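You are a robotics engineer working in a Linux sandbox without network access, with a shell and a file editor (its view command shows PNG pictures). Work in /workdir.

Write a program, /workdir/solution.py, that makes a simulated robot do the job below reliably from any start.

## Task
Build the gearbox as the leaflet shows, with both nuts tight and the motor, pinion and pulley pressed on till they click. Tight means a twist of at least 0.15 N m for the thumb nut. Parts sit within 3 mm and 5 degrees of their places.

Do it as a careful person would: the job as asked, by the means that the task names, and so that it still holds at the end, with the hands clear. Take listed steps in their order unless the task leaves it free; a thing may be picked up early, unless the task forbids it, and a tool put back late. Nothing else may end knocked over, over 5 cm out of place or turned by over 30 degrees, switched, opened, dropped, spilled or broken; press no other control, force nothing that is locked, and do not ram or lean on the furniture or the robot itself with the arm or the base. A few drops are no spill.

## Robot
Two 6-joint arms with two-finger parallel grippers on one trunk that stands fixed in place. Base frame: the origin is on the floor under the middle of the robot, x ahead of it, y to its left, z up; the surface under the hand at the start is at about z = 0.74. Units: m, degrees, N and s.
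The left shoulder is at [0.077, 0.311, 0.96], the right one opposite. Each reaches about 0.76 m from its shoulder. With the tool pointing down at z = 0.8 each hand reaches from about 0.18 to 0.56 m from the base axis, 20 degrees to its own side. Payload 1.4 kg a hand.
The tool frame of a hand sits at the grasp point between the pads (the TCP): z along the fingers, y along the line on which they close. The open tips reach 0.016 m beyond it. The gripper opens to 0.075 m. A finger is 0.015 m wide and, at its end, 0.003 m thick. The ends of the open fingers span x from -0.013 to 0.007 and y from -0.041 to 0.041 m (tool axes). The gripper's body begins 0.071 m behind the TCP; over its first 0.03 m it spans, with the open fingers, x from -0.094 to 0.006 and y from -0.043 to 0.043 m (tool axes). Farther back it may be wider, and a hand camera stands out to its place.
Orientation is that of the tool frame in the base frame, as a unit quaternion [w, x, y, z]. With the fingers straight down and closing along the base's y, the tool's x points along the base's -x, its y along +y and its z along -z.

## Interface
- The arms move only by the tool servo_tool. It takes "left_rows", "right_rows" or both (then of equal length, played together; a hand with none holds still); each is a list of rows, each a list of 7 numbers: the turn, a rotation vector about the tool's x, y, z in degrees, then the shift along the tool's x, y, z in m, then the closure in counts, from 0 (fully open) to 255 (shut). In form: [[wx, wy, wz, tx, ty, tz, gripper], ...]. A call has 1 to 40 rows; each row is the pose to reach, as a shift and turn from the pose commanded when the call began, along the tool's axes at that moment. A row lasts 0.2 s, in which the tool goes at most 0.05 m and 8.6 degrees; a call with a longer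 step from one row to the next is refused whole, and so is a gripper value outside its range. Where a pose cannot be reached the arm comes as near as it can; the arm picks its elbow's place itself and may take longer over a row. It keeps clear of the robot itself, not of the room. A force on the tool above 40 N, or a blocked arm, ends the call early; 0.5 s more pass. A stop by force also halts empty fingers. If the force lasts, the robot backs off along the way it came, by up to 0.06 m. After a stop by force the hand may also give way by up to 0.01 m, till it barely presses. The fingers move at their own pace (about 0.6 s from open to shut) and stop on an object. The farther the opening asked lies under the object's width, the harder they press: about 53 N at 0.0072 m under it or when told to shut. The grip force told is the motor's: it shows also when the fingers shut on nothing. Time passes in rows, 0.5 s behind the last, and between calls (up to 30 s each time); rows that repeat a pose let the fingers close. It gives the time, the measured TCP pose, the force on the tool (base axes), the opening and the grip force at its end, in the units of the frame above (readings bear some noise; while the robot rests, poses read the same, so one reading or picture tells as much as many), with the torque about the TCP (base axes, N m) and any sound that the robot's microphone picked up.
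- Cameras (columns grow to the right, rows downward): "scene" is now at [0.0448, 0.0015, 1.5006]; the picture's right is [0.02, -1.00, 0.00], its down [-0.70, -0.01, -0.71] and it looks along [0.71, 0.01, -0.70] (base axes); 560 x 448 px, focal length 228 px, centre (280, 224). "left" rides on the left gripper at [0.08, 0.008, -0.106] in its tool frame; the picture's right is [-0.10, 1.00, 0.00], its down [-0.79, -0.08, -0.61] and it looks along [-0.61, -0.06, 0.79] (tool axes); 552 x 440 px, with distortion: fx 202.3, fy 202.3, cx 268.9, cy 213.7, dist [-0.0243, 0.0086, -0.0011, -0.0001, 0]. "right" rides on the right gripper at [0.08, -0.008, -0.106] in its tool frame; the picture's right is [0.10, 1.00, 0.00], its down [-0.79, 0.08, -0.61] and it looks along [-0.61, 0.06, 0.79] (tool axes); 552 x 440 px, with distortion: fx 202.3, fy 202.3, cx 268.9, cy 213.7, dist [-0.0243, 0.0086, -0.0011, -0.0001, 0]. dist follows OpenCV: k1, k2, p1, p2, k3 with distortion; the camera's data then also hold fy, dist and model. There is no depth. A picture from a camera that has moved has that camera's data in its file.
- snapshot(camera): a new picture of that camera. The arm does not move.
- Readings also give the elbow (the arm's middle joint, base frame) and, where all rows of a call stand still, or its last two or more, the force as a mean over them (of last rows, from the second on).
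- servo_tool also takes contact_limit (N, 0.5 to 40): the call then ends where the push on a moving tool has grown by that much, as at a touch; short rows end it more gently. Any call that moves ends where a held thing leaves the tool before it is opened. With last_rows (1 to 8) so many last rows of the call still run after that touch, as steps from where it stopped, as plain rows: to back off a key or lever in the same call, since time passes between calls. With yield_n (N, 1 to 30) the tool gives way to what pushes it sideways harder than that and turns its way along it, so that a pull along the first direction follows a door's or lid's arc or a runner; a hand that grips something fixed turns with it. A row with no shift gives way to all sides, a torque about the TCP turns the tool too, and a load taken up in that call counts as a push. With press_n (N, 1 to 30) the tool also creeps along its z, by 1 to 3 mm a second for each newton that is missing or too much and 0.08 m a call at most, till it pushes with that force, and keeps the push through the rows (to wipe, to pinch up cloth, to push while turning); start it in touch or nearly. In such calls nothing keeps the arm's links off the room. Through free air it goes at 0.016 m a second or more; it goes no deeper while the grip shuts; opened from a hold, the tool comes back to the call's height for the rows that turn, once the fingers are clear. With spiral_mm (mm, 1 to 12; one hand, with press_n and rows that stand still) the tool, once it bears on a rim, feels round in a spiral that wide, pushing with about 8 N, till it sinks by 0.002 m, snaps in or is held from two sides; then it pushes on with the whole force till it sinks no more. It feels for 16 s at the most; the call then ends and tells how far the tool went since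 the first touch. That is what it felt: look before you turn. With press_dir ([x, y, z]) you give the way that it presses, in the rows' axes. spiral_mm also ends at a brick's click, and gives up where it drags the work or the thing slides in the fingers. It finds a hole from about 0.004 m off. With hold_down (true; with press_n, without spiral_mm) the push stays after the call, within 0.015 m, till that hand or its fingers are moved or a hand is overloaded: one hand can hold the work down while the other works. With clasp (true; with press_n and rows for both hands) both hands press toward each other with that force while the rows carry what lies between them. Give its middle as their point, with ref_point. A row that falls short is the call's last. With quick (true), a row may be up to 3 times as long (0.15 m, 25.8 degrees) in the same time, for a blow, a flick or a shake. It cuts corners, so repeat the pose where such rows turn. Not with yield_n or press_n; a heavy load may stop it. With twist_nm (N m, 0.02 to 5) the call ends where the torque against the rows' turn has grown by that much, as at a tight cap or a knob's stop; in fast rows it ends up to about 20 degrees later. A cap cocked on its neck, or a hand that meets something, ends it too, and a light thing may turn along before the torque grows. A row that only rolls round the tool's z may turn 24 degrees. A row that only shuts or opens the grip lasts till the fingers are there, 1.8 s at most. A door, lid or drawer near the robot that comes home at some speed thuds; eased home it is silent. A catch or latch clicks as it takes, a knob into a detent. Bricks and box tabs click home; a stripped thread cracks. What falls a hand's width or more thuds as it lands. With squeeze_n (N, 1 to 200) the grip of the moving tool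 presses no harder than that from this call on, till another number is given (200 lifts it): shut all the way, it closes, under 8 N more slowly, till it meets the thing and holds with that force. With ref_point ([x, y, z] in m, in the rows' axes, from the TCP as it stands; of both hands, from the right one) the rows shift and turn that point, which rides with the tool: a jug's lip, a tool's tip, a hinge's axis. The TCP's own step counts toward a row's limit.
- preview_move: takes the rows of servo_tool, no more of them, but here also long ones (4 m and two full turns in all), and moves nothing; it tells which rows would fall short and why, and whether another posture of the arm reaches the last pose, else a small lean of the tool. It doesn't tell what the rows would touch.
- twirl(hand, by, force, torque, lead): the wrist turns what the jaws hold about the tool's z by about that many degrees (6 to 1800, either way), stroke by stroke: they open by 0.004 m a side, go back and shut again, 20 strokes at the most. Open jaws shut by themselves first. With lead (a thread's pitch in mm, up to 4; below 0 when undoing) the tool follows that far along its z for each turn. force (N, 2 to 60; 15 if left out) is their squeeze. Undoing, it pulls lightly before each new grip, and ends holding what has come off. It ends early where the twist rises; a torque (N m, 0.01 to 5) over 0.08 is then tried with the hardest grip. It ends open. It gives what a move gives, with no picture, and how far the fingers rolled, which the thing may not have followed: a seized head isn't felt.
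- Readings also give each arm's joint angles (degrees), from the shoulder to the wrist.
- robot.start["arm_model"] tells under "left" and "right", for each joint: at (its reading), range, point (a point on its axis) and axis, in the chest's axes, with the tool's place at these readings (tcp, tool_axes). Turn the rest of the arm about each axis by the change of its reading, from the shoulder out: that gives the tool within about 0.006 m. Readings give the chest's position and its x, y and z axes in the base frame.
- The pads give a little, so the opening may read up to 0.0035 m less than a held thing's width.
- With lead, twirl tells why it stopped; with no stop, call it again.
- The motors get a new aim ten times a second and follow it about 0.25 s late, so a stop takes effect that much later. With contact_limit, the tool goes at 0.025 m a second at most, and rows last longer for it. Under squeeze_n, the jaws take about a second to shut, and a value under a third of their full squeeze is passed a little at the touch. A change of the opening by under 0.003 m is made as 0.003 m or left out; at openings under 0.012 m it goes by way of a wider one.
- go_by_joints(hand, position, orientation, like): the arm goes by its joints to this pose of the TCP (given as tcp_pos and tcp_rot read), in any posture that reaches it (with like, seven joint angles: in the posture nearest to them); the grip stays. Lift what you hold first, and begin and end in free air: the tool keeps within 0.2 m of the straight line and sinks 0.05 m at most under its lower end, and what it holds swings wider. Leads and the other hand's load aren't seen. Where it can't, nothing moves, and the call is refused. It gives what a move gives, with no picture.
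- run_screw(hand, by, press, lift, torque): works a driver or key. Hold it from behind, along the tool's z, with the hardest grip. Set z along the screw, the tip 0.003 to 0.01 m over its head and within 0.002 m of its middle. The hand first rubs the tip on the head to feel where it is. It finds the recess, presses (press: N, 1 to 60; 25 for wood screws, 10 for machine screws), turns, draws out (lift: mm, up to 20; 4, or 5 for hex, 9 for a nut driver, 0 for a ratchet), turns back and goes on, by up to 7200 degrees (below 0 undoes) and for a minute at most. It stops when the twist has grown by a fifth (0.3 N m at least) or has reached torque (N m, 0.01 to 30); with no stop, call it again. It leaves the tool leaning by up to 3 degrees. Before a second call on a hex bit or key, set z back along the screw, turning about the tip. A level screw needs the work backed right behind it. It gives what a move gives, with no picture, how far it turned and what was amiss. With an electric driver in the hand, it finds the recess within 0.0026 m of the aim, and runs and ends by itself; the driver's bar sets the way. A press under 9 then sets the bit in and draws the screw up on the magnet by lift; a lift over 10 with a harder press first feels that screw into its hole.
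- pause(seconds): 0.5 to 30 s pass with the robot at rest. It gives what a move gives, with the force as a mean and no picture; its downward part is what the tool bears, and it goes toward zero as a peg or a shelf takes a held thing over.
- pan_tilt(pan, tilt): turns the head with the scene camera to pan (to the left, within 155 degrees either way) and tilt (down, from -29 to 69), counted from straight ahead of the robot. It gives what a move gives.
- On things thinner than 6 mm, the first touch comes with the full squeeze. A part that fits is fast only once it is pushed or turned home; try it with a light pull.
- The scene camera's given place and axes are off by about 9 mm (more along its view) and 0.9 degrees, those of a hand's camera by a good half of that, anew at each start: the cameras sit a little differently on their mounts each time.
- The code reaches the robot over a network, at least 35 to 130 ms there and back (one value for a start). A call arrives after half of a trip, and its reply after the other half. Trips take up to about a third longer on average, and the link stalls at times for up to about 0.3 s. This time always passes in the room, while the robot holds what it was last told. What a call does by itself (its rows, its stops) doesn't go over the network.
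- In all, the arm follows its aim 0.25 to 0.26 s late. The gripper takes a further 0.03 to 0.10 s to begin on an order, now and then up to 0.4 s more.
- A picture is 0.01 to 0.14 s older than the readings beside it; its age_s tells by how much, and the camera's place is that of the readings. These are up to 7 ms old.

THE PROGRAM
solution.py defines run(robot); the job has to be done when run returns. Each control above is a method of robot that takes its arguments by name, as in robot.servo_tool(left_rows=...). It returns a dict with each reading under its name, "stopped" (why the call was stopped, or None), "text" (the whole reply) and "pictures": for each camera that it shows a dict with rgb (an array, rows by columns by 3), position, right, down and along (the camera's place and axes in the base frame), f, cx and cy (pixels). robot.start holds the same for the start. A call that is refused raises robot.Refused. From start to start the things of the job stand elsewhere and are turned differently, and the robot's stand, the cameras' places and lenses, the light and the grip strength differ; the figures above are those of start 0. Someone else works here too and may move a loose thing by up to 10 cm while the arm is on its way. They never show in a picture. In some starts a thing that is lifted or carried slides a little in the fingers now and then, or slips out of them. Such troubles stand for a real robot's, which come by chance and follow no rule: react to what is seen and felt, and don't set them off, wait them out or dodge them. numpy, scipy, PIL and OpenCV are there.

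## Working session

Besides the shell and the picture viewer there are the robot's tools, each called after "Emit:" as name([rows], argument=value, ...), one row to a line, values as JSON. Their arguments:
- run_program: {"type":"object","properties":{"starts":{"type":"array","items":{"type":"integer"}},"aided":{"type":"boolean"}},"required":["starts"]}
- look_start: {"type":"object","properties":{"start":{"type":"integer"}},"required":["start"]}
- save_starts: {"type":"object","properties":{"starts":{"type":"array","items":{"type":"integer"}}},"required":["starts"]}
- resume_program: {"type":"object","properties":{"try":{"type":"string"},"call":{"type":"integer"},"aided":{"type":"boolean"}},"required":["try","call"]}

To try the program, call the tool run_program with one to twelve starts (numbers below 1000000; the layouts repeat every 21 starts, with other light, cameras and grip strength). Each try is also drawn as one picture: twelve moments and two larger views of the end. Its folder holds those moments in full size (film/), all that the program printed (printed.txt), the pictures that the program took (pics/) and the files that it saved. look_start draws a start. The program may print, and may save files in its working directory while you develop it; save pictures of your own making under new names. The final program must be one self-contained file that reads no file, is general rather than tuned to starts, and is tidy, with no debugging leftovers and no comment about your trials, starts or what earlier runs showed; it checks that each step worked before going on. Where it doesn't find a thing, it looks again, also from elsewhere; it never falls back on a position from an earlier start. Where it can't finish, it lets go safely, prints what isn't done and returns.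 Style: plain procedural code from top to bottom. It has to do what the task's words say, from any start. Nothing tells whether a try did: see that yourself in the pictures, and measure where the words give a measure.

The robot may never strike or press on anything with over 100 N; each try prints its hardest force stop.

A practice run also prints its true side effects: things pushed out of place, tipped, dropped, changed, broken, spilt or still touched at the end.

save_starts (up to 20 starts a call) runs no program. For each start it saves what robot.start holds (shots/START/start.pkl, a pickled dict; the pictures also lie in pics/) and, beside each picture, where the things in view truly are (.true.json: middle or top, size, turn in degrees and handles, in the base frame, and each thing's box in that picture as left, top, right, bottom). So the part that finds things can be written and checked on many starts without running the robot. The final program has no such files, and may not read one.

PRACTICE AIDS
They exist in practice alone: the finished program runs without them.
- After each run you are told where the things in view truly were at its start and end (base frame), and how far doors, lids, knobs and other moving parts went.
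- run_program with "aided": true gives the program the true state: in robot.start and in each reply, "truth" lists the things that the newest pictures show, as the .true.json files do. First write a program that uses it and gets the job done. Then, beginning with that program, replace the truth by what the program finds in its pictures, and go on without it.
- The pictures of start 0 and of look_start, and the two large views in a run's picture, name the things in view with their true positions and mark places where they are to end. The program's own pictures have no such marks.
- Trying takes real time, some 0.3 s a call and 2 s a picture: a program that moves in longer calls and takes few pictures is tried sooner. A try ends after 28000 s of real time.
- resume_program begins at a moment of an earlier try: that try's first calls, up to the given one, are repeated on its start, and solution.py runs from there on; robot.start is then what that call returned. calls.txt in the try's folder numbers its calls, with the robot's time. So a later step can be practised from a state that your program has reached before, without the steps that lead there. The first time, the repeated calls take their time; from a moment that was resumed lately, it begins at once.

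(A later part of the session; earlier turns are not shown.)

```bash
cd /workdir; cat src/a_shapes.py src/b_state.py
```

```text
"""Builds the gearbox of the leaflet.

Lengths are in millimetres. The bench frame sits on the middle of the green board, x away
from the robot, y to its left, z up. One Kalman filter holds the poses of the board, the
plate, the parts and the cameras, and the errors of the joints; every picture corrects it by
fitting the edges of the known shapes.
"""
import cv2
import numpy as np
from scipy.spatial import ConvexHull
from scipy.spatial.transform import Rotation

HANDS = ("left", "right")
SIDE = {"left": 1, "right": -1}
OTHER = {"left": "right", "right": "left"}
ARM_FRAMES = [*HANDS, *((hand, side) for hand in HANDS for side in (-1, 1))]
UP = np.array([0.0, 0.0, 1.0])


# ---------------------------------------------------------------- poses and shapes

def turn(vector):
    return cv2.Rodrigues(np.asarray(vector, float))[0]


def turn_vector(rotation):
    return Rotation.from_matrix(rotation[:3, :3]).as_rotvec()


def pose(place=(0, 0, 0), rotation=np.eye(3)):
    matrix = np.eye(4)
    matrix[:3, :3], matrix[:3, 3] = rotation, place
    return matrix


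def yawed(degrees):
    return pose(rotation=turn(UP * np.radians(degrees)))


def heading_of(place):
    return np.degrees(np.arctan2(-place[0, 1], place[1, 1]))


def tipping_of(place):
    return np.degrees(np.arccos(np.clip(place[2, 2], -1, 1)))


def inverse(matrix):
    return pose(-matrix[:3, 3] @ matrix[:3, :3], matrix[:3, :3].T)


def difference(place, other):
    return np.r_[place[:3, 3] - other[:3, 3], turn_vector(place @ inverse(other))]


def carried(matrix, points):
    return np.asarray(points, float) @ matrix[:3, :3].T + matrix[:3, 3]


def cross_matrix(vector):
    x, y, z = vector
    return np.array([[0, -z, y], [z, 0, -x], [-y, x, 0]])


def unit(vectors):
    return vectors / (np.linalg.norm(vectors, axis=-1, keepdims=True) + 1e-12)


def solid(corners, stuff, edges="tbs", rough=1.0):
    """A convex solid; edges names those that pictures show well: top, bottom, sides."""
    corners = np.array(corners, float)
    hull = ConvexHull(corners)
    planes, face = np.unique(hull.equations.round(5), axis=0, return_inverse=True)
    low, high = corners.min(0), corners.max(0)
    lines, ribs = [], []
    for i, (triangle, neighbours) in enumerate(zip(hull.simplices, hull.neighbors)):
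        for k, j in enumerate(neighbours):
            a, b = triangle[k - 1], triangle[k - 2]
            heights = corners[[a, b], 2]
            kind = "t" if heights.min() == high[2] else "b" if heights.max() == low[2] else "s"
            if face[i] < face[j]:
                ribs.append(corners[[a, b]])
                if kind in edges:
                    lines.append((a, b, face[i], face[j], "tbs".index(kind)))
    middle = (low + high) / 2
    radius = np.linalg.norm(corners - middle, axis=1).max()
    step = max(1.5, radius / 12)
    ribs = np.vstack([np.linspace(a, b, int(np.linalg.norm(b - a) / step) + 2) for a, b in ribs])
    ribs = ribs[np.unique((ribs / step).round(), axis=0, return_index=True)[1]]
    return dict(corners=corners, ribs=ribs, planes=planes, lines=np.array(lines, int).reshape(-1, 5),
                stuff=stuff, rough=rough, middle=middle, half=(high - low) / 2, radius=radius)


def prism(outline, low, high, *looks):
    return solid([(x, y, z) for x, y in outline for z in (low, high)], *looks)


def box(x, y, half_x, half_y, *rest):
    return prism([(x + i * half_x, y + j * half_y) for i in (-1, 1) for j in (-1, 1)], *rest)


def circle(radius, count=24):
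    angles = (np.arange(count) + 0.5) * 2 * np.pi / count
    return radius * np.c_[np.cos(angles), np.sin(angles)]


def rod(y, radius, *rest):
    return prism(circle(radius * 1.006) + (0, y), *rest)


def double_gear(radius, stuff):
    return [rod(0, radius, 9, 14, stuff, "tbs", 1.6), rod(0, 6.6, 0, 9, stuff, "bs", 1.6)]


def finger(side):
    """Tip and root of a finger in tool axes, with the pad at y = 0."""
    tip = [(6.7, 0, 16), (6.7, 2.85, 16), (-4.3, 0, 16), (-4.3, 2.6, 16)]
    waist = [(6.9, 0, -6), (6.9, 6.6, -6), (-24.5, 0, -6), (-24.5, 6.6, -6)]
    root = [(7, 0, -66), (7, 22, -47), (7, 22, -66), (-51, 0, -35), (-51, 9, -35),
            (-94, 0, -51), (-94, 10, -51), (-94, 0, -66), (-94, 10, -66)]
    return [solid(np.multiply(tip + waist, (1, side, 1)), "finger", "ts"),
            solid(np.multiply(waist + root, (1, side, 1)), "hand", "")]


def palm(side):
    camera = pose((80, 8 * side, -106), turn((0, -0.66, 0)))
    return [box(-44, 0, 50, 52, -101, -62, "hand", ""),
            prism(circle(34, 12) + (-43, 0), -215, -101, "hand", ""),
            solid(carried(camera, box(0, 0, 15, 15, -28, 0, "")["corners"]), "lens", ""),
            box(35, 4 * side, 45, 10, -128, -106, "lens", "")]


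def board():
    solids = [box(0, 0, 145, 300, -25, 0, "board", "t"),
              prism(circle(4.1) + (-35, 165), 0, 8, "wood", ""),
              box(-132, 231, 7.5, 57, 0, 0.2, "label", "")]
    for i in (-1, 1):
        solids.append(box(100, 2.5 + i * 60, 14.75, 3, 0, 10, "wood"))
        for j in (-1, 1):
            solids.append(box(-5 + i * 39.5, 2.5 + j * 104.5, 3.4, 10.9, 0, 6, "wood"))
            solids.append(box(-5 + i * 28.6, 2.5 + j * 111.9, 7.5, 3.4, 0, 6, "wood"))
    return solids


PILLAR, POCKET, AXLE_1, AXLE_2, AXLE_3, AXLE_4 = 92.5, 62.5, 38.5, 12.5, -15.5, -45.5


def plate():
    return [box(0, 0, 34.7, 107.1, 0, 8, "metal", "t"),
            box(0, POCKET, 10.4, 12.9, 8, 21, "black"),
            box(27.3, POCKET, 3.1, 7.9, 8, 16, "terminal"),
            rod(PILLAR, 3, 8, 64, "steel", "s"), rod(-PILLAR, 3, 8, 64, "steel", "s"),
            rod(AXLE_1, 2, 8, 42, "steel", "s"), rod(AXLE_2, 2, 8, 34, "steel", "s"),
            rod(AXLE_3, 2, 11, 26, "steel", "s"), rod(AXLE_4, 2, 12, 33, "steel", "s"),
            rod(AXLE_3, 5.9, 8, 11, "brass"), rod(AXLE_4, 5.9, 8, 12, "brass")]


def part_shapes():
    """Each part stands upright on its own origin."""
    can = np.clip(circle(10, 32), (-10, -7.5), (10, 7.5))
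    sleeve = [rod(0, 7, 0, 40, "black")]
    nut = [rod(0, 11.8, 4, 14, "black"), rod(0, 7.5, 0, 4, "black", "bs")]
    holes = [rod(y, radius, 4.9, 5.05, "hole", "t") for y, radius in ((PILLAR, 3.6), (-PILLAR, 3.6), (AXLE_4, 6))]
    return {
        "motor": [prism(can, 0, 23.5, "mirror", "bs"), prism(can, 23.5, 24, "chrome", "t"),
                  rod(0, 1, 24, 34, "steel", "s")],
        "pinion": [rod(0, 6.6, 0, 10, "orange", "tbs", 1.6)],
        "long spacer": [rod(0, 6, 0, 19, "brass")],
        "short spacer": [rod(0, 6, 0, 11, "grey")],
        "red gear": [rod(0, 24.5, 0, 5, "red", "tbs", 1.6), rod(0, 5.4, 5, 41, "red", "ts"),
                     rod(0, 3, 41, 50, "red", "ts")],
        "blue gear": double_gear(22.5, "blue"),
        "yellow gear": double_gear(20.3, "yellow"),
        "white gear": double_gear(18.3, "white"),
        "first sleeve": sleeve,
        "second sleeve": sleeve,
        "bridge": [box(0, 0, 11, 104.4, 0, 5, "metal", "t"), *holes],
        "first nut": nut,
        "second nut": nut,
        "pulley": [rod(0, 17.8, 9, 12, "teal", "t"), rod(0, 15, 3, 9, "teal", ""),
                   rod(0, 17.8, 0, 3, "teal", "b")],
    }


SHAPES = part_shapes()

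# width: between the pads; low: the fingertips' height on the part; y, seat: its place on the
# plate; entry: the height at which it meets its pin; pressed: whether it has to click home.
PARTS = {
    "motor": dict(width=15, low=16, y=POCKET, seat=8, entry=21, pressed=True),
    "pinion": dict(width=12.5, low=2.5, y=POCKET, seat=35, entry=42, pressed=True),
    "long spacer": dict(width=12, low=9, y=AXLE_1, seat=8, entry=44),
    "short spacer": dict(width=12, low=3, y=AXLE_2, seat=8, entry=36),
    "red gear": dict(width=11, low=25, y=AXLE_4, seat=12, entry=35),
    "blue gear": dict(width=45, low=6.5, y=AXLE_3, seat=11, entry=28),
    "yellow gear": dict(width=41, low=6.5, y=AXLE_2, seat=19, entry=36),
    "white gear": dict(width=37, low=6.5, y=AXLE_1, seat=27, entry=44),
    "first sleeve": dict(width=14, low=24, y=PILLAR, seat=8, entry=64),
    "second sleeve": dict(width=14, low=24, y=-PILLAR, seat=8, entry=64),
    "bridge": dict(width=22, low=-3, y=0, seat=48, entry=64),
    "first nut": dict(width=24, low=5, y=PILLAR, seat=53, entry=64),
    "second nut": dict(width=24, low=5, y=-PILLAR, seat=53, entry=64),
    "pulley": dict(width=36, low=2, y=AXLE_4, seat=54, entry=62, pressed=True),
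}
NUTS = ("first nut", "second nut")
PITCH = 1.0

# The degrees by which each part may lie tipped over, and the parts whose two ends are alike.
RESTS = dict.fromkeys(PARTS, (0, 90))
RESTS.update({"red gear": (0, 115.5), "blue gear": (0, 30, 90, 180), "yellow gear": (0, 33, 90, 180),
              "white gear": (0, 38, 90, 180), "bridge": (0,),
              "first nut": (0, 90, 180), "second nut": (0, 90, 180)})
EITHER_WAY = ("pinion", "long spacer", "short spacer", "first sleeve", "second sleeve", "pulley")


def corners_of(name):
    return np.vstack([shape["corners"] for shape in SHAPES[name]])


def height_of(name):
    return corners_of(name)[:, 2].max()


def middle_of(name, place):
    return carried(place, (0, 0, height_of(name) / 2))


def resting(name, rotation):
    """A part's pose when it is turned so, with its middle over the origin and touching the ground."""
    x, y, _ = middle_of(name, pose(rotation=rotation))
    return pose((-x, -y, -(corners_of(name) @ rotation[2]).min()), rotation)


# ---------------------------------------------------------------- arms

JOINTS = [0, 1, 3, 4, 5, 6]
arms = {}


def set_up_arm(hand, start):
    model = start["arm_model"][hand]
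    u, _, vt = np.linalg.svd(np.array(model["tool_axes"]).T)
    chest = np.array(start["chest position"])
    arms[hand] = dict(axes=unit(np.array(model["axis"], float)[JOINTS]),
                      points=(np.array(model["point"])[JOINTS] + chest) * 1000,
                      zero=np.radians(model["at"])[JOINTS],
                      limits=np.radians(model["range"])[JOINTS],
                      tool=pose((model["tcp"] + chest) * 1000, u @ vt))


def forward(hand, angles):
    """The tool's pose in the base frame, and each joint's twist (shift at the origin, turn)."""
    arm, link, axes, points = arms[hand], np.eye(4), [], []
    for axis, point, angle in zip(arm["axes"], arm["points"], angles - arm["zero"]):
        axes.append(link[:3, :3] @ axis)
        points.append(link[:3, :3] @ point + link[:3, 3])
        rotation = turn(axis * angle)
        link = link @ pose(point - rotation @ point, rotation)
    return link @ arm["tool"], np.vstack([np.cross(points, axes).T, np.transpose(axes)])


def backward(hand, goal, angles):
    """Joint angles near the given ones for a tool pose in the base frame, and the miss."""
    for _ in range(25):
        tool, twists = forward(hand, angles)
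        twists[:3] -= cross_matrix(tool[:3, 3]) @ twists[3:]
        twists[3:] *= 300
        miss = difference(goal, tool) * np.repeat([1, 300], 3)
        if np.abs(miss).max() < 0.005:
            break
        step = np.linalg.solve(twists.T @ twists + np.eye(6), twists.T @ miss)
        angles = angles + step / max(1, np.abs(step).max() / 0.4)
    return angles, np.linalg.norm(miss)


# ---------------------------------------------------------------- the filter

frames = {}
belief = dict(covariance=np.zeros((0, 0)))
SAG = np.radians(0.15)


def spread(shift, degrees):
    return np.r_[np.broadcast_to(shift, 3), np.radians(np.broadcast_to(degrees, 3))]


def new_slot(sigmas):
    old = belief["covariance"]
    belief["covariance"] = np.diag(np.r_[np.zeros(len(old)), np.square(sigmas)])
    belief["covariance"][:len(old), :len(old)] = old
    return slice(len(old), len(old) + len(sigmas))


def set_frame(name, parent, local, sigmas, solids=None):
    """Adds a frame, or starts its estimate afresh."""
    frame = frames.setdefault(name, dict(solids=[]))
    if "slot" not in frame:
        frame["slot"] = new_slot(sigmas)
    frame.update(parent=parent, local=local, solids=frame["solids"] if solids is None else solids)
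    belief["covariance"][frame["slot"]] = 0
    belief["covariance"][:, frame["slot"]] = 0
    doubt(name, sigmas)


def doubt(name, sigmas):
    slot = frames[name]["slot"]
    belief["covariance"][slot, slot] += np.diag(np.square(sigmas))


def set_up_hand(hand, start):
    set_up_arm(hand, start)
    slot = new_slot([np.radians(2)] * 6 + [SAG] * 6)
    frames[hand] = dict(parent="base", slot=slot, errors=np.zeros(12), solids=palm(SIDE[hand]))
    for side in (-1, 1):
        frames[hand, side] = dict(parent=hand, solids=finger(side))
    read_arm(hand, start)
    mount = inverse(read_pose(hand, start)) @ camera_pose(start["pictures"][hand])
    set_up_camera(hand, hand, mount, 1)


def set_up_camera(camera, parent, mount, looseness):
    """A camera's place is least certain along its view."""
    set_frame(camera + " camera", parent, mount, looseness * spread(2.7, 0.4))
    slot, depth = frames[camera + " camera"]["slot"], np.r_[7 * looseness * mount[:3, 2], 0, 0, 0]
    belief["covariance"][slot, slot] += np.outer(depth, depth)


def read_pose(hand, reply):
    rotation = Rotation.from_quat(np.roll(reply[hand + "_tcp_rot"], -1)).as_matrix()
    return pose(np.array(reply[hand + "_tcp_pos"]) * 1000, rotation)


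def camera_pose(picture):
    u, _, vt = np.linalg.svd(np.array([picture[k] for k in ("right", "down", "along")]).T)
    return pose(np.array(picture["position"]) * 1000, u @ vt)


def read_arm(hand, reply):
    """Takes in a reading. The part of the joint errors that hangs on the posture fades."""
    arm, frame = arms[hand], frames[hand]
    rough = np.radians(reply[hand + "_joint angles"])[JOINTS]
    angles = backward(hand, read_pose(hand, reply), rough)[0]
    kept = np.exp(-np.linalg.norm(angles - arm.get("angles", angles)) / 0.6)
    slot = slice(frame["slot"].start + 6, frame["slot"].stop)
    covariance = belief["covariance"]
    covariance[slot] *= kept
    covariance[:, slot] *= kept
    covariance[slot, slot] += np.eye(6) * SAG ** 2 * (1 - kept ** 2)
    frame["errors"] = frame["errors"] * np.repeat([1, kept], 6)
    arm.update(angles=angles, gap=reply[hand + "_finger_gap"] * 1000)
    for side in (-1, 1):
        frames[hand, side]["local"] = pose((0, side * arm["gap"] / 2, 0))


def joint_errors(hand):
    return frames[hand]["errors"].reshape(2, 6).sum(0)


def located(name):
    """A frame's pose on the bench, and how it twists with the filter's state."""
    if name is None:
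        return np.eye(4), np.zeros((6, len(belief["covariance"])))
    frame = frames[name]
    parent, twists = located(frame["parent"])
    if name in HANDS:
        local, own = forward(name, arms[name]["angles"] + joint_errors(name))
        twists[:, frame["slot"]] = np.tile(own_twists(parent, parent) @ own, 2)
    else:
        local = frame["local"]
        if "slot" in frame:
            twists[:, frame["slot"]] = own_twists(parent, parent @ local)
    return parent @ local, twists


def own_twists(parent, child):
    twists = np.kron(np.eye(2), parent[:3, :3])
    twists[:3, 3:] = cross_matrix(child[:3, 3]) @ parent[:3, :3]
    return twists


def where(name, seen_from=None):
    return inverse(located(seen_from)[0]) @ located(name)[0]


def nudge(change):
    for name, frame in frames.items():
        if name in HANDS:
            frame["errors"] = frame["errors"] + change[frame["slot"]]
        elif "slot" in frame:
            step, local = change[frame["slot"]], frame["local"]
            frame["local"] = pose(local[:3, 3] + step[:3], turn(step[3:]) @ local[:3, :3])


def relative(name, other):
    """A frame's pose in another, and how that pose changes with the filter's state."""
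    (child, child_twists), (parent, parent_twists) = located(name), located(other)
    slopes = np.linalg.solve(own_twists(parent, child), child_twists - parent_twists)
    return inverse(parent) @ child, slopes


def attach(name, parent):
    local, slopes = relative(name, parent)
    change = np.eye(len(belief["covariance"]))
    change[frames[name]["slot"]] = slopes
    belief["covariance"] = change @ belief["covariance"] @ change.T
    frames[name].update(parent=parent, local=local)


def constrain(name, other, goal, sigmas):
    """Tells the filter that a frame lies at that pose in another, where the sigmas are finite."""
    local, slopes = relative(name, other)
    miss = difference(goal, local)
    told = np.isfinite(sigmas)
    slopes, covariance = slopes[told], belief["covariance"]
    expected = slopes @ covariance @ slopes.T + np.diag(np.square(sigmas[told]))
    gain = np.linalg.solve(expected, slopes @ covariance).T
    belief["covariance"] = covariance - gain @ expected @ gain.T
    nudge(gain @ miss[told])


def remembered():
    return {name: dict(frame) for name, frame in frames.items()}, belief["covariance"].copy()


def recall(memory):
    frames.clear()
    frames.update({name: dict(frame) for name, frame in memory[0].items()})
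    belief["covariance"] = memory[1].copy()


def load_of(hand):
    return [name for name in PARTS if frames[name]["parent"] == hand]


def lose(name):
    frames[name].update(parent=None, solids=[])


def known(name):
    return bool(frames[name]["solids"])


def seat_of(name):
    return where("plate") @ pose((0, PARTS[name]["y"], PARTS[name]["seat"]))


def offset_of(name):
    """How far a part's foot is from its seat."""
    return where(name)[:3, 3] - seat_of(name)[:3, 3]


def standing(name):
    """A part's place, with its turn only if it is the bridge."""
    place = where(name)
    return pose(place[:3, 3]) @ yawed(heading_of(place) if name == "bridge" else 0)
```

```bash
cd /workdir; cat src/c_vision.py src/d_motion.py
```

```text
# ---------------------------------------------------------------- pictures

# log(red / green), log(blue / green) and log(brightness / the board's) of each stuff: on
# upright faces, which mirror the green board, on top faces, and the spread of both.
COLOURS = {
    "room": ((0.08, -0.17, 0.2), (0.08, -0.17, 0.2), (0.08, 0.13, 0.5)),
    "finger": ((0.02, -0.17, -1.05), (0.02, -0.17, -1.05), (0.08, 0.12, 0.35)),
    "board": ((0.3, -0.41, -0.6), (-0.34, -0.44, 0.0), (0.11, 0.13, 0.25)),
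    "label": ((0.02, -0.16, 0.25), (0.02, -0.16, 0.25), (0.08, 0.13, 0.6)),
    "wood": ((0.15, -0.45, -0.3), (0.15, -0.35, 0.3), (0.09, 0.15, 0.4)),
    "metal": ((-0.1, -0.2, -0.1), (0.02, -0.04, 0.33), (0.07, 0.08, 0.22)),
    "steel": ((-0.05, -0.17, -0.1), (0.0, -0.05, 0.3), (0.1, 0.14, 0.5)),
    "mirror": ((-0.28, -0.45, -0.4), (0.0, -0.03, 0.5), (0.17, 0.18, 0.3)),
    "chrome": ((-0.1, -0.2, -0.1), (0.02, -0.04, 0.1), (0.08, 0.09, 0.6)),
    "hole": ((-0.1, -0.2, -0.4), (-0.1, -0.2, -0.4), (0.25, 0.25, 0.6)),
    "terminal": ((-0.4, -0.25, -0.7), (-0.4, -0.25, -0.7), (0.3, 0.15, 0.6)),
    "black": ((-0.15, -0.25, -1.35), (0.02, -0.04, -0.5), (0.12, 0.12, 0.33)),
    "grey": ((-0.12, -0.16, -0.45), (-0.03, -0.05, 0.2), (0.07, 0.08, 0.22)),
    "white": ((0.0, -0.1, 0.05), (0.0, -0.02, 0.6), (0.05, 0.07, 0.25)),
    "brass": ((-0.03, -1.15, -0.6), (0.18, -0.9, -0.15), (0.13, 0.33, 0.28)),
    "yellow": ((0.2, -1.2, -0.4), (0.11, -1.2, 0.3), (0.08, 0.24, 0.3)),
    "orange": ((0.62, -0.8, -0.8), (0.5, -0.66, 0.1), (0.16, 0.16, 0.3)),
    "red": ((1.15, -0.23, -0.7), (1.02, -0.1, -0.28), (0.27, 0.11, 0.3)),
    "blue": ((-0.43, 0.43, -0.55), (-0.43, 0.47, -0.05), (0.14, 0.13, 0.3)),
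    "teal": ((-0.72, -0.41, -0.84), (-0.8, -0.37, -0.25), (0.17, 0.09, 0.35)),
}


def tints(light):
    """The measures of COLOURS, from linear light."""
    levels = 255 * np.maximum(light, 0) ** 0.45 + 12
    red, green, blue = np.moveaxis(np.log(levels), -1, 0)
    return np.stack([red - green, blue - green, np.log(levels.mean(-1))], -1)


def likeness(tint, stuff, top):
    mean, sigma = COLOURS[stuff][top], COLOURS[stuff][2]
    return 1 / (1 + (np.square((tint - mean) / sigma).sum(-1) / 8) ** 2)


def make_view(camera, picture):
    light = cv2.GaussianBlur((picture["rgb"] / 255).astype(np.float32) ** 2.2, (0, 0), 0.6)
    tint = tints(light)
    green = (tint[..., 0] < -0.13) & (tint[..., 1] < -0.2) & (tint[..., 0] - tint[..., 1] > -0.15)
    tint[..., 2] -= np.median(tint[green, 2]) if green.any() else 0
    return dict(frame=camera + " camera", light=light, tint=tint, green=green,
                focal=np.array([picture["f"], picture.get("fy", picture["f"])]),
                centre=np.array([picture["cx"], picture["cy"]]),
                lens=np.array(picture.get("dist", np.zeros(5)), float))


def distorted(view, flat):
    k1, k2, p1, p2, k3 = view["lens"]
    x, y = flat[..., 0], flat[..., 1]
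    r2 = np.minimum(x * x + y * y, 4)
    k = 1 + r2 * (k1 + r2 * (k2 + r2 * k3))
    return np.stack([x * k + 2 * p1 * x * y + p2 * (r2 + 2 * x * x),
                     y * k + 2 * p2 * x * y + p1 * (r2 + 2 * y * y)], -1)


def project(view, eye, points):
    seen = (points - eye[:3, 3]) @ eye[:3, :3]
    flat = seen[..., :2] / np.maximum(seen[..., 2:], 1)
    return distorted(view, flat) * view["focal"] + view["centre"]


def rays(view, eye, pixels):
    flat = goal = (pixels - view["centre"]) / view["focal"]
    for _ in range(4):
        flat = flat + goal - distorted(view, flat)
    return unit(np.c_[flat, np.ones(len(flat))] @ eye[:3, :3].T)


def in_picture(view, pixels, margin=6):
    size = np.array(view["green"].shape[::-1])
    return ((pixels > margin) & (pixels < size - 1 - margin)).all(-1)


def scenery(left_out=()):
    """All solids, each with its frame's name and pose."""
    return [(name, place, shape) for name, frame in frames.items()
            if frame["solids"] and name not in left_out
            for place in [where(name)] for shape in frame["solids"]]


def obstacles(*left_out):
    """The solids on the bench, the board first, without the hands and what they hold."""
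    held = [name for name, frame in frames.items() if frame["parent"] in HANDS]
    return scenery((*HANDS, *held, *left_out))


def cast(origin, directions, solids, swell=0.0):
    """Distance, solid number and face normal of each ray's first hit."""
    depth, hit = np.full(len(directions), np.inf), np.full(len(directions), -1)
    normal = np.zeros_like(directions)
    for number, (_, place, shape) in enumerate(solids):
        offset = carried(place, shape["middle"]) - origin
        outside = offset @ offset - (shape["radius"] + 4) ** 2
        near = np.flatnonzero(directions @ offset > (np.sqrt(outside) if outside > 0 else -np.inf))
        if not len(near) or (shape["stuff"] == "lens" and outside < 0):
            continue
        normals = shape["planes"][:, :3] @ place[:3, :3].T
        margin = 2.5 if shape["stuff"] == "hand" else swell
        height = normals @ (origin - place[:3, 3]) + shape["planes"][:, 3] - margin
        slope = directions[near] @ normals.T + 1e-12
        entries = np.where(slope < 0, -height / slope, -np.inf)
        entry = entries.max(1)
        leave = np.where(slope > 0, -height / slope, np.inf).min(1)
        first = (0 < entry) & (entry < np.minimum(leave, depth[near]))
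        depth[near[first]], hit[near[first]] = entry[first], number
        normal[near[first]] = normals[entries[first].argmax(1)]
    return depth, hit, normal


def subset(table, kept):
    return {key: column[kept] for key, column in table.items()}


def outline_points(shape, eye, focal):
    """Points, directions and stretch numbers along the edges that a solid shows to the eye."""
    planes, lines = shape["planes"], shape["lines"]
    front = planes[:, :3] @ eye + planes[:, 3] > 0
    sharp = (planes[lines[:, 2], :3] * planes[lines[:, 3], :3]).sum(1) < 0.6
    one, two = front[lines[:, 2]], front[lines[:, 3]]
    lines = lines[(one != two) | (one & sharp & (shape["stuff"] != "finger"))]
    starts = shape["corners"][lines[:, 0]]
    spans = shape["corners"][lines[:, 1]] - starts
    step = min(np.linalg.norm(eye - shape["middle"]), 300) / focal * (2 + shape["radius"] / 100)
    ends = np.cumsum(np.r_[0, np.linalg.norm(spans, axis=1)])
    marks = np.arange(step / 2, ends[-1], step)
    line = np.searchsorted(ends, marks) - 1
    share = (marks - ends[line]) / (ends[line + 1] - ends[line])
    x, y, _ = ((starts + spans / 2 - shape["middle"]) / shape["half"]).T
    stretch = 4 * lines[:, 4] + 2 * (x + 0.9 * y > 0) + (y > 0.9 * x)
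    return starts[line] + share[:, None] * spans[line], unit(spans)[line], stretch[line]


def expected_edges(view, solids):
    """The edge points that should show in the picture, with what lies on either side."""
    eye, pieces = where(view["frame"]), []
    for number, (_, place, shape) in enumerate(solids):
        local, along, stretch = outline_points(shape, carried(inverse(place), eye[:3, 3]),
                                               view["focal"][0])
        pieces.append((local, carried(place, local), along @ place[:3, :3].T,
                       np.full(len(local), number), 12 * number + stretch))
    edges = dict(zip(("local", "point", "along", "solid", "stretch"),
                     map(np.concatenate, zip(*pieces))))
    edges["pixel"] = project(view, eye, edges["point"])
    sight = edges["point"] - eye[:3, 3]
    edges = subset(edges, in_picture(view, edges["pixel"]) & (sight @ eye[:3, 2] > 20))
    sight = edges["point"] - eye[:3, 3]
    depth = cast(eye[:3, 3], unit(sight), solids, -0.2)[0]
    edges = subset(edges, depth > np.linalg.norm(sight, axis=1) - 0.4)
    along = unit(project(view, eye, edges["point"] + 0.1 * edges["along"]) - edges["pixel"])
    edges["across"] = along[:, ::-1] * (1, -1)
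    beside = [edges["pixel"] + s * edges["across"] for s in (-0.7, 0.7, -2.2, 2.2)]
    _, hit, normal = cast(eye[:3, 3], rays(view, eye, np.vstack(beside)), solids)
    stuff = np.array([shape["stuff"] for _, _, shape in solids] + ["room"])[hit].reshape(4, -1)
    normal = normal.reshape(4, -1, 3)
    edges["stuff"], edges["top"] = stuff[:2].T, normal[:2, :, 2].T > 0.7
    edges["clean"] = (stuff[:2] == stuff[2:]).all(0)
    edges["frame"] = np.array([list(frames).index(name) for name, _, _ in solids])[edges["solid"]]
    rough = np.array([shape["rough"] for _, _, shape in solids])[edges["solid"]]
    edges["rough"] = np.hypot(rough, 60 / np.linalg.norm(edges["point"] - eye[:3, 3], axis=1))
    dark = np.isin(stuff[:2], ("black", "finger")).all(0)
    marked = (stuff[0] != stuff[1]) | ((normal[0] * normal[1]).sum(1) < 0.6)
    return subset(edges, marked & ~dark & ~np.isin(stuff, ("hand", "lens")).any(0))


def sampled(image, pixels):
    pixels = pixels.astype(np.float32)
    return cv2.remap(image, pixels[..., 0], pixels[..., 1], cv2.INTER_CUBIC,
                     borderMode=cv2.BORDER_REPLICATE)


def find_edges(view, edges, reach):
    """For each expected point, the offsets of the three likeliest edges across it."""
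    widest = int(reach.max() + 3)
    offsets = np.arange(-widest, widest + 0.1, 0.5)
    across = edges["across"]
    line = edges["pixel"][:, None] + offsets[:, None] * across[:, None]
    aside = 0.8 * across[:, None, ::-1] * (1, -1)
    profile = (sampled(view["light"], line + aside) + sampled(view["light"], line - aside)) / 2
    slope = np.linalg.norm(profile[:, 2:] - profile[:, :-2], axis=2)
    before, peak, after = slope[:, 2:-4], slope[:, 3:-3], slope[:, 4:-2]
    offsets = offsets[4:-4]
    score = peak * 115 / (np.abs(profile[:, 4:-4]).mean(2) + 0.01) ** 0.55
    score *= (peak > before) & (peak >= after) & (np.abs(offsets) <= reach[:, None])
    colours = np.array([[COLOURS[stuff] for stuff in pair] for pair in edges["stuff"]])
    means = np.where(edges["top"][..., None], colours[:, :, 1], colours[:, :, 0])
    sigma = np.linalg.norm(np.hypot(colours[:, :, 2], np.ptp(colours[:, :, :2], axis=2) / 2), axis=1)
    contrast = (means[:, 1] - means[:, 0]) / sigma
    strength = np.square(contrast).sum(1, keepdims=True)
    tint = tints(profile)
    shown = ((tint[:, 8:] - tint[:, :-8]) * (contrast / sigma)[:, None]).sum(2) / (strength + 1e-6)
    score *= np.where(strength > 4, np.clip((shown - 0.08) / 0.3, 0, 1), 1)
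    best = np.argsort(-score, axis=1)[:, :3]
    found = offsets + 0.25 * (before - after) / np.minimum(before - 2 * peak + after, -1e-9)
    found, score = np.take_along_axis(found, best, 1), np.take_along_axis(score, best, 1)
    return np.where((score > 0.3 * score[:, :1]) & (score > 4), found, 1e3)


def edge_slopes(view, edges):
    """Where the edge points now fall, across their edges, and how that hangs on the state."""
    eye, eye_twists = located(view["frame"])
    moved = np.zeros(len(edges["frame"]))
    slopes = np.zeros((len(moved), len(belief["covariance"])))
    for number in np.unique(edges["frame"]):
        own = edges["frame"] == number
        place, twists = located(list(frames)[number])
        points, across = carried(place, edges["local"][own]), edges["across"][own]
        moved[own] = ((project(view, eye, points) - edges["pixel"][own]) * across).sum(1)
        seen = (points - eye[:3, 3]) @ eye[:3, :3]
        pull = across * view["focal"] / seen[:, 2:]
        pull = np.c_[pull, -(pull * seen[:, :2]).sum(1) / seen[:, 2]] @ eye[:3, :3].T
        slopes[own] = np.c_[pull, np.cross(points, pull)] @ (twists - eye_twists)
    return moved, slopes


def fit(view, first_step=None):
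    """Corrects the filter by a picture, and notes its edge points with their misses in pixels."""
    prior = posterior = belief["covariance"]
    change = np.zeros(len(prior)) if first_step is None else first_step
    nudge(change)
    for widest in (8, 5, 3, 1.7, 1, 0.5):
        edges = expected_edges(view, scenery())
        if not len(edges["frame"]):
            miss = np.zeros(0)
            break
        slopes = edge_slopes(view, edges)[1]
        sigma = np.sqrt(((slopes @ prior) * slopes).sum(1) + 0.25)
        if sigma.max() < 0.7 * widest:
            continue
        sigma = np.minimum(sigma, widest)
        found = find_edges(view, edges, 2.5 * sigma + 1.7)
        scale = sigma * edges["rough"]
        trust = np.where(edges["clean"], 1, 0.25) * weights_of(edges) / scale ** 2
        trust[(sigma > 2.5) & ~np.isin(edges["stuff"], ("board", "finger")).any(1)] *= 0.2
        for slack in (2, 1.5, 1, 1, 1):
            moved, slopes = edge_slopes(view, edges)
            misses = moved[:, None] - found
            miss = misses[np.arange(len(misses)), np.abs(misses).argmin(1)]
            weight = trust / (1 + (miss / (scale * slack)) ** 2) ** 2
            information = slopes.T @ (slopes * weight[:, None])
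            posterior = np.linalg.solve(np.eye(len(prior)) + prior @ information, prior)
            step = posterior @ (information @ change - slopes.T @ (weight * miss)) - change
            nudge(step)
            change = change + step
    belief["covariance"] = (posterior + posterior.T) / 2
    view.update(eye=where(view["frame"]), edges=dict(edges, miss=miss / edges["rough"]))


def weights_of(edges):
    """Points along one stretch of an edge share their errors, and so count for less."""
    _, stretch, count = np.unique(edges["stretch"], return_inverse=True, return_counts=True)
    return 1 / (1 + count[stretch] / 10)


def edges_of(view, *names):
    numbers = [list(frames).index(name) for name in names]
    return subset(view["edges"], np.isin(view["edges"]["frame"], numbers))


def agreement(views, *names):
    """The share of some frames' edge points that the pictures bear out, and their number."""
    tables = [edges_of(view, *names) for view in views]
    borne = sum(weights_of(edges) @ (np.abs(edges["miss"]) < 0.7) for edges in tables)
    total = sum(weights_of(edges).sum() for edges in tables)
    return borne / max(total, 1e-6), sum(len(edges["miss"]) for edges in tables)


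def likeliest_step(views, name, sigmas):
    """Of many changes of a part's pose, the one under which most of its edges show."""
    draws = np.random.default_rng(0).normal(size=(4000, 6)) * np.linspace(0, 1.3, 4000)[:, None]
    slot, shown, weights = frames[name]["slot"], [], []
    for view in views:
        edges = edges_of(view, name)
        if len(edges["miss"]):
            moved, slopes = edge_slopes(view, edges)
            moved = moved + (draws * sigmas) @ slopes[:, slot].T
            found = find_edges(view, edges, np.minimum(2.5 * moved.std(0) + 3, 40))
            misses = np.abs(moved[..., None] - found).min(2)
            shown.append(1 / (1 + (misses / 1.5 / edges["rough"]) ** 2))
            weights.append(weights_of(edges))
    support = np.average(np.hstack(shown), 1, np.hstack(weights))
    step = np.zeros(len(belief["covariance"]))
    step[slot] = sigmas * draws[np.argmax(support - 0.01 * np.square(draws) @ (sigmas > 0))]
    return step


def coarse_step(view):
    """The change of state that lays the board over the green of the picture."""
    eye, twists = located(view["frame"])
    green = np.where(view["green"][::4, ::4], 1, -1).astype(np.float32)
    pixels = np.argwhere(np.ones_like(green))[:, ::-1] * 4.0
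    solids = scenery()
    hit = cast(eye[:3, 3], rays(view, eye, pixels), solids)[1]
    worth = {"board": 1, "hand": 0, "finger": 0, "lens": 0}
    expected = np.array([worth.get(shape["stuff"], -1) for _, _, shape in solids] + [-1])[hit]
    match = cv2.matchTemplate(green, expected.reshape(green.shape)[10:-10, 10:-10].astype(np.float32),
                              cv2.TM_CCORR)
    shift = (np.array(cv2.minMaxLoc(match)[3]) - 10) * 4.0
    spot = pixels[expected > 0].mean(0)
    seen, wanted = rays(view, eye, np.array([spot + shift, spot]))
    gain = belief["covariance"] @ twists.T
    return gain[:, 3:] @ np.linalg.solve(twists[3:] @ gain[:, 3:], np.cross(seen, wanted))


# ---------------------------------------------------------------- moving

class Failure(Exception):
    """A step that did not work out."""


job = dict(clicks=0)
DRAG = np.radians([0.3, 0.8, 0.7, 0.5, 0.35, 0.25])
FASTEST = np.radians([7, 7, 8, 12, 12, 12])
STIFFNESS = np.array([80, 80, 80, 10, 10, 10])


def call(name, **arguments):
    try:
        reply = getattr(job["robot"], name)(**arguments)
    except job["robot"].Refused as refusal:
        raise Failure(f"{name} was refused ({refusal})") from refusal
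    for hand in HANDS:
        read_arm(hand, reply)
    job["reply"] = reply
    job["clicks"] += "snap" in str(reply.get("heard"))
    return reply


def take_picture(camera):
    return job["robot"].snapshot(camera=camera)["pictures"][camera]


def tool_at(place, heading, tilt, lean=0):
    """A tool pose: fingers down, tilted towards the heading and leant round it."""
    rotation = Rotation.from_euler("ZXY", (heading, lean, 180 - tilt), degrees=True)
    return pose(place, rotation.as_matrix())


def lifted(place, height):
    return pose(UP * height) @ place


def drawn_back(tool, distance):
    """Like lifted, but in the plane of the pads."""
    return pose(distance * unit(UP - tool[2, 1] * tool[:3, 1])) @ tool


def angles_for(hand, goal, near=None):
    """The joint readings at which the tool truly stands at a bench pose, and the miss."""
    near = arms[hand]["angles"] if near is None else near
    errors = joint_errors(hand)
    angles, miss = backward(hand, where(None, "base") @ goal, near + errors)
    return angles - errors, miss


def jump(hand, goal):
    """Goes by the joints to a pose in the base frame; the aim is known exactly after it."""
    arm = arms[hand]
    angles = backward(hand, goal, arm["angles"])[0]
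    call("go_by_joints", hand=hand, position=(goal[:3, 3] / 1000).tolist(),
         orientation=np.roll(Rotation.from_matrix(goal[:3, :3]).as_quat(), 1).tolist(),
         like=np.degrees(np.insert(angles, 2, 0)).tolist())
    arm.update(aim=angles, adrift=False)


def between(start, end, share):
    rotation = turn(share * turn_vector(end @ inverse(start))) @ start[:3, :3]
    return pose(start[:3, 3] + share * (end[:3, 3] - start[:3, 3]), rotation)


def row_count(start, end, step, degrees):
    return max(np.linalg.norm(end[:3, 3] - start[:3, 3]) / step,
               np.degrees(np.linalg.norm(turn_vector(end @ inverse(start)))) / degrees)


def play(hand, aims, **options):
    """Sends joint aims as rows. Returns whether they all ran."""
    arm, stride = arms[hand], 3 if options.get("quick") else 1
    poses = [forward(hand, arm["aim"])[0]]
    for aim in aims:
        start, end = poses[-1], forward(hand, aim)[0]
        count = int(row_count(start, end, 48, 8.3) / stride) + 1
        poses += [between(start, end, (i + 1) / count) for i in range(count)]
    closure = float(np.clip(255 * (1 - arm["opening"] / 75), 0, 255))
    for first in range(0, len(poses) - 1, 40):
        steps = [inverse(poses[first]) @ place for place in poses[first + 1:first + 41]]
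        rows = [[*np.degrees(turn_vector(s)).tolist(), *(s[:3, 3] / 1000).tolist(), closure]
                for s in steps]
        reply = call("servo_tool", **{hand + "_rows": rows}, **options)
        ran = not reply["stopped"] and "out of reach" not in reply["text"]
        arm.update(aim=aims[-1] if ran else arm["angles"], adrift=arm["adrift"] or not ran)
        for name in load_of(hand):
            if arm["gap"] < 0.6 * arm["held gap"] or "left the tool" in str(reply["stopped"]):
                lose(name)
                raise Failure(f"the {name} has slipped out")
        if not ran:
            return False
    return True


def led(hand, path, gain=6):
    """Aims that lead a joint path by the friction's dead band, in each joint's direction."""
    arm, aims = arms[hand], []
    lead = arm["aim"] - arm["angles"]
    for before, angles in zip([arm["angles"]] + path, path):
        lead = np.clip(lead + gain * (angles - before), *arm["drag"])
        aims.append(angles + lead)
    return aims


def learn_drag(hand, before, planned):
    """Joints that have just moved show where their dead band ends."""
    arm = arms[hand]
    lead, moved = arm["aim"] - arm["angles"], arm["angles"] - before
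    for side, sign in enumerate((-1, 1)):
        edge = arm["drag"][side]
        slid = (sign * moved > np.radians(0.15)) & (np.abs(planned - edge) < 0.1 * DRAG)
        edge += 0.4 * np.clip(lead - edge, -DRAG, DRAG) * (slid | (sign * (lead - edge) > 0))
    middle, half = arm["drag"].mean(0), np.diff(arm["drag"], axis=0)[0] / 2
    half = np.clip(half, 0.6 * DRAG, 1.8 * DRAG)
    arm["drag"] = np.array([middle - half, middle + half])


def strain(hand, angles, point, newtons):
    """The lead that makes the soft joints press down at a bench point.

    A hard push is slanted along the fingers, which spares the weak wrist."""
    base = where(None, "base")
    tool, twists = forward(hand, angles + joint_errors(hand))
    for slant in np.linspace(0, 0.36, 7):
        force = newtons / 1000 * (slant * unit(tool[:3, 2] * (1, 1, 0)) - base[:3, 2])
        lead = np.r_[force, np.cross(carried(base, point), force)] @ twists / STIFFNESS
        if np.abs(lead[3:]).max() < np.radians(8.5):
            break
    return lead


def joint_path(hand, waypoints, step):
    """Joint readings along straight stretches through bench poses, easing in and out."""
    path, start = [arms[hand]["angles"]] * 4, where(hand)
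    for goal in waypoints:
        count = int(row_count(start, goal, step, step / 4.5)) + 1
        for number in range(count):
            angles = angles_for(hand, between(start, goal, (number + 1) / count), path[-1])[0]
            pieces = int(np.abs((angles - path[-1]) / FASTEST).max()) + 1
            path += list(np.linspace(path[-1], angles, pieces + 1)[1:])
        start = goal
    path += path[-1:] * 4
    return [np.average(path[i:i + 5], 0, (1, 2, 3, 2, 1)) for i in range(len(path) - 4)]


def move(hand, *waypoints, step=30):
    """Moves through free air."""
    arm = arms[hand]
    path = joint_path(hand, waypoints, step)
    aims = led(hand, path)
    before = ([arm["angles"]] + path)[max(0, len(path) - 4)]
    if not play(hand, aims):
        raise Failure(f"the {hand} arm was stopped ({job['reply']['stopped']})")
    if not arm["adrift"]:
        learn_drag(hand, before, aims[-1] - path[-1])


def set_opening(hand, opening, **options):
    arms[hand]["opening"] = opening
    play(hand, [arms[hand]["aim"]] * 2, **options)
```

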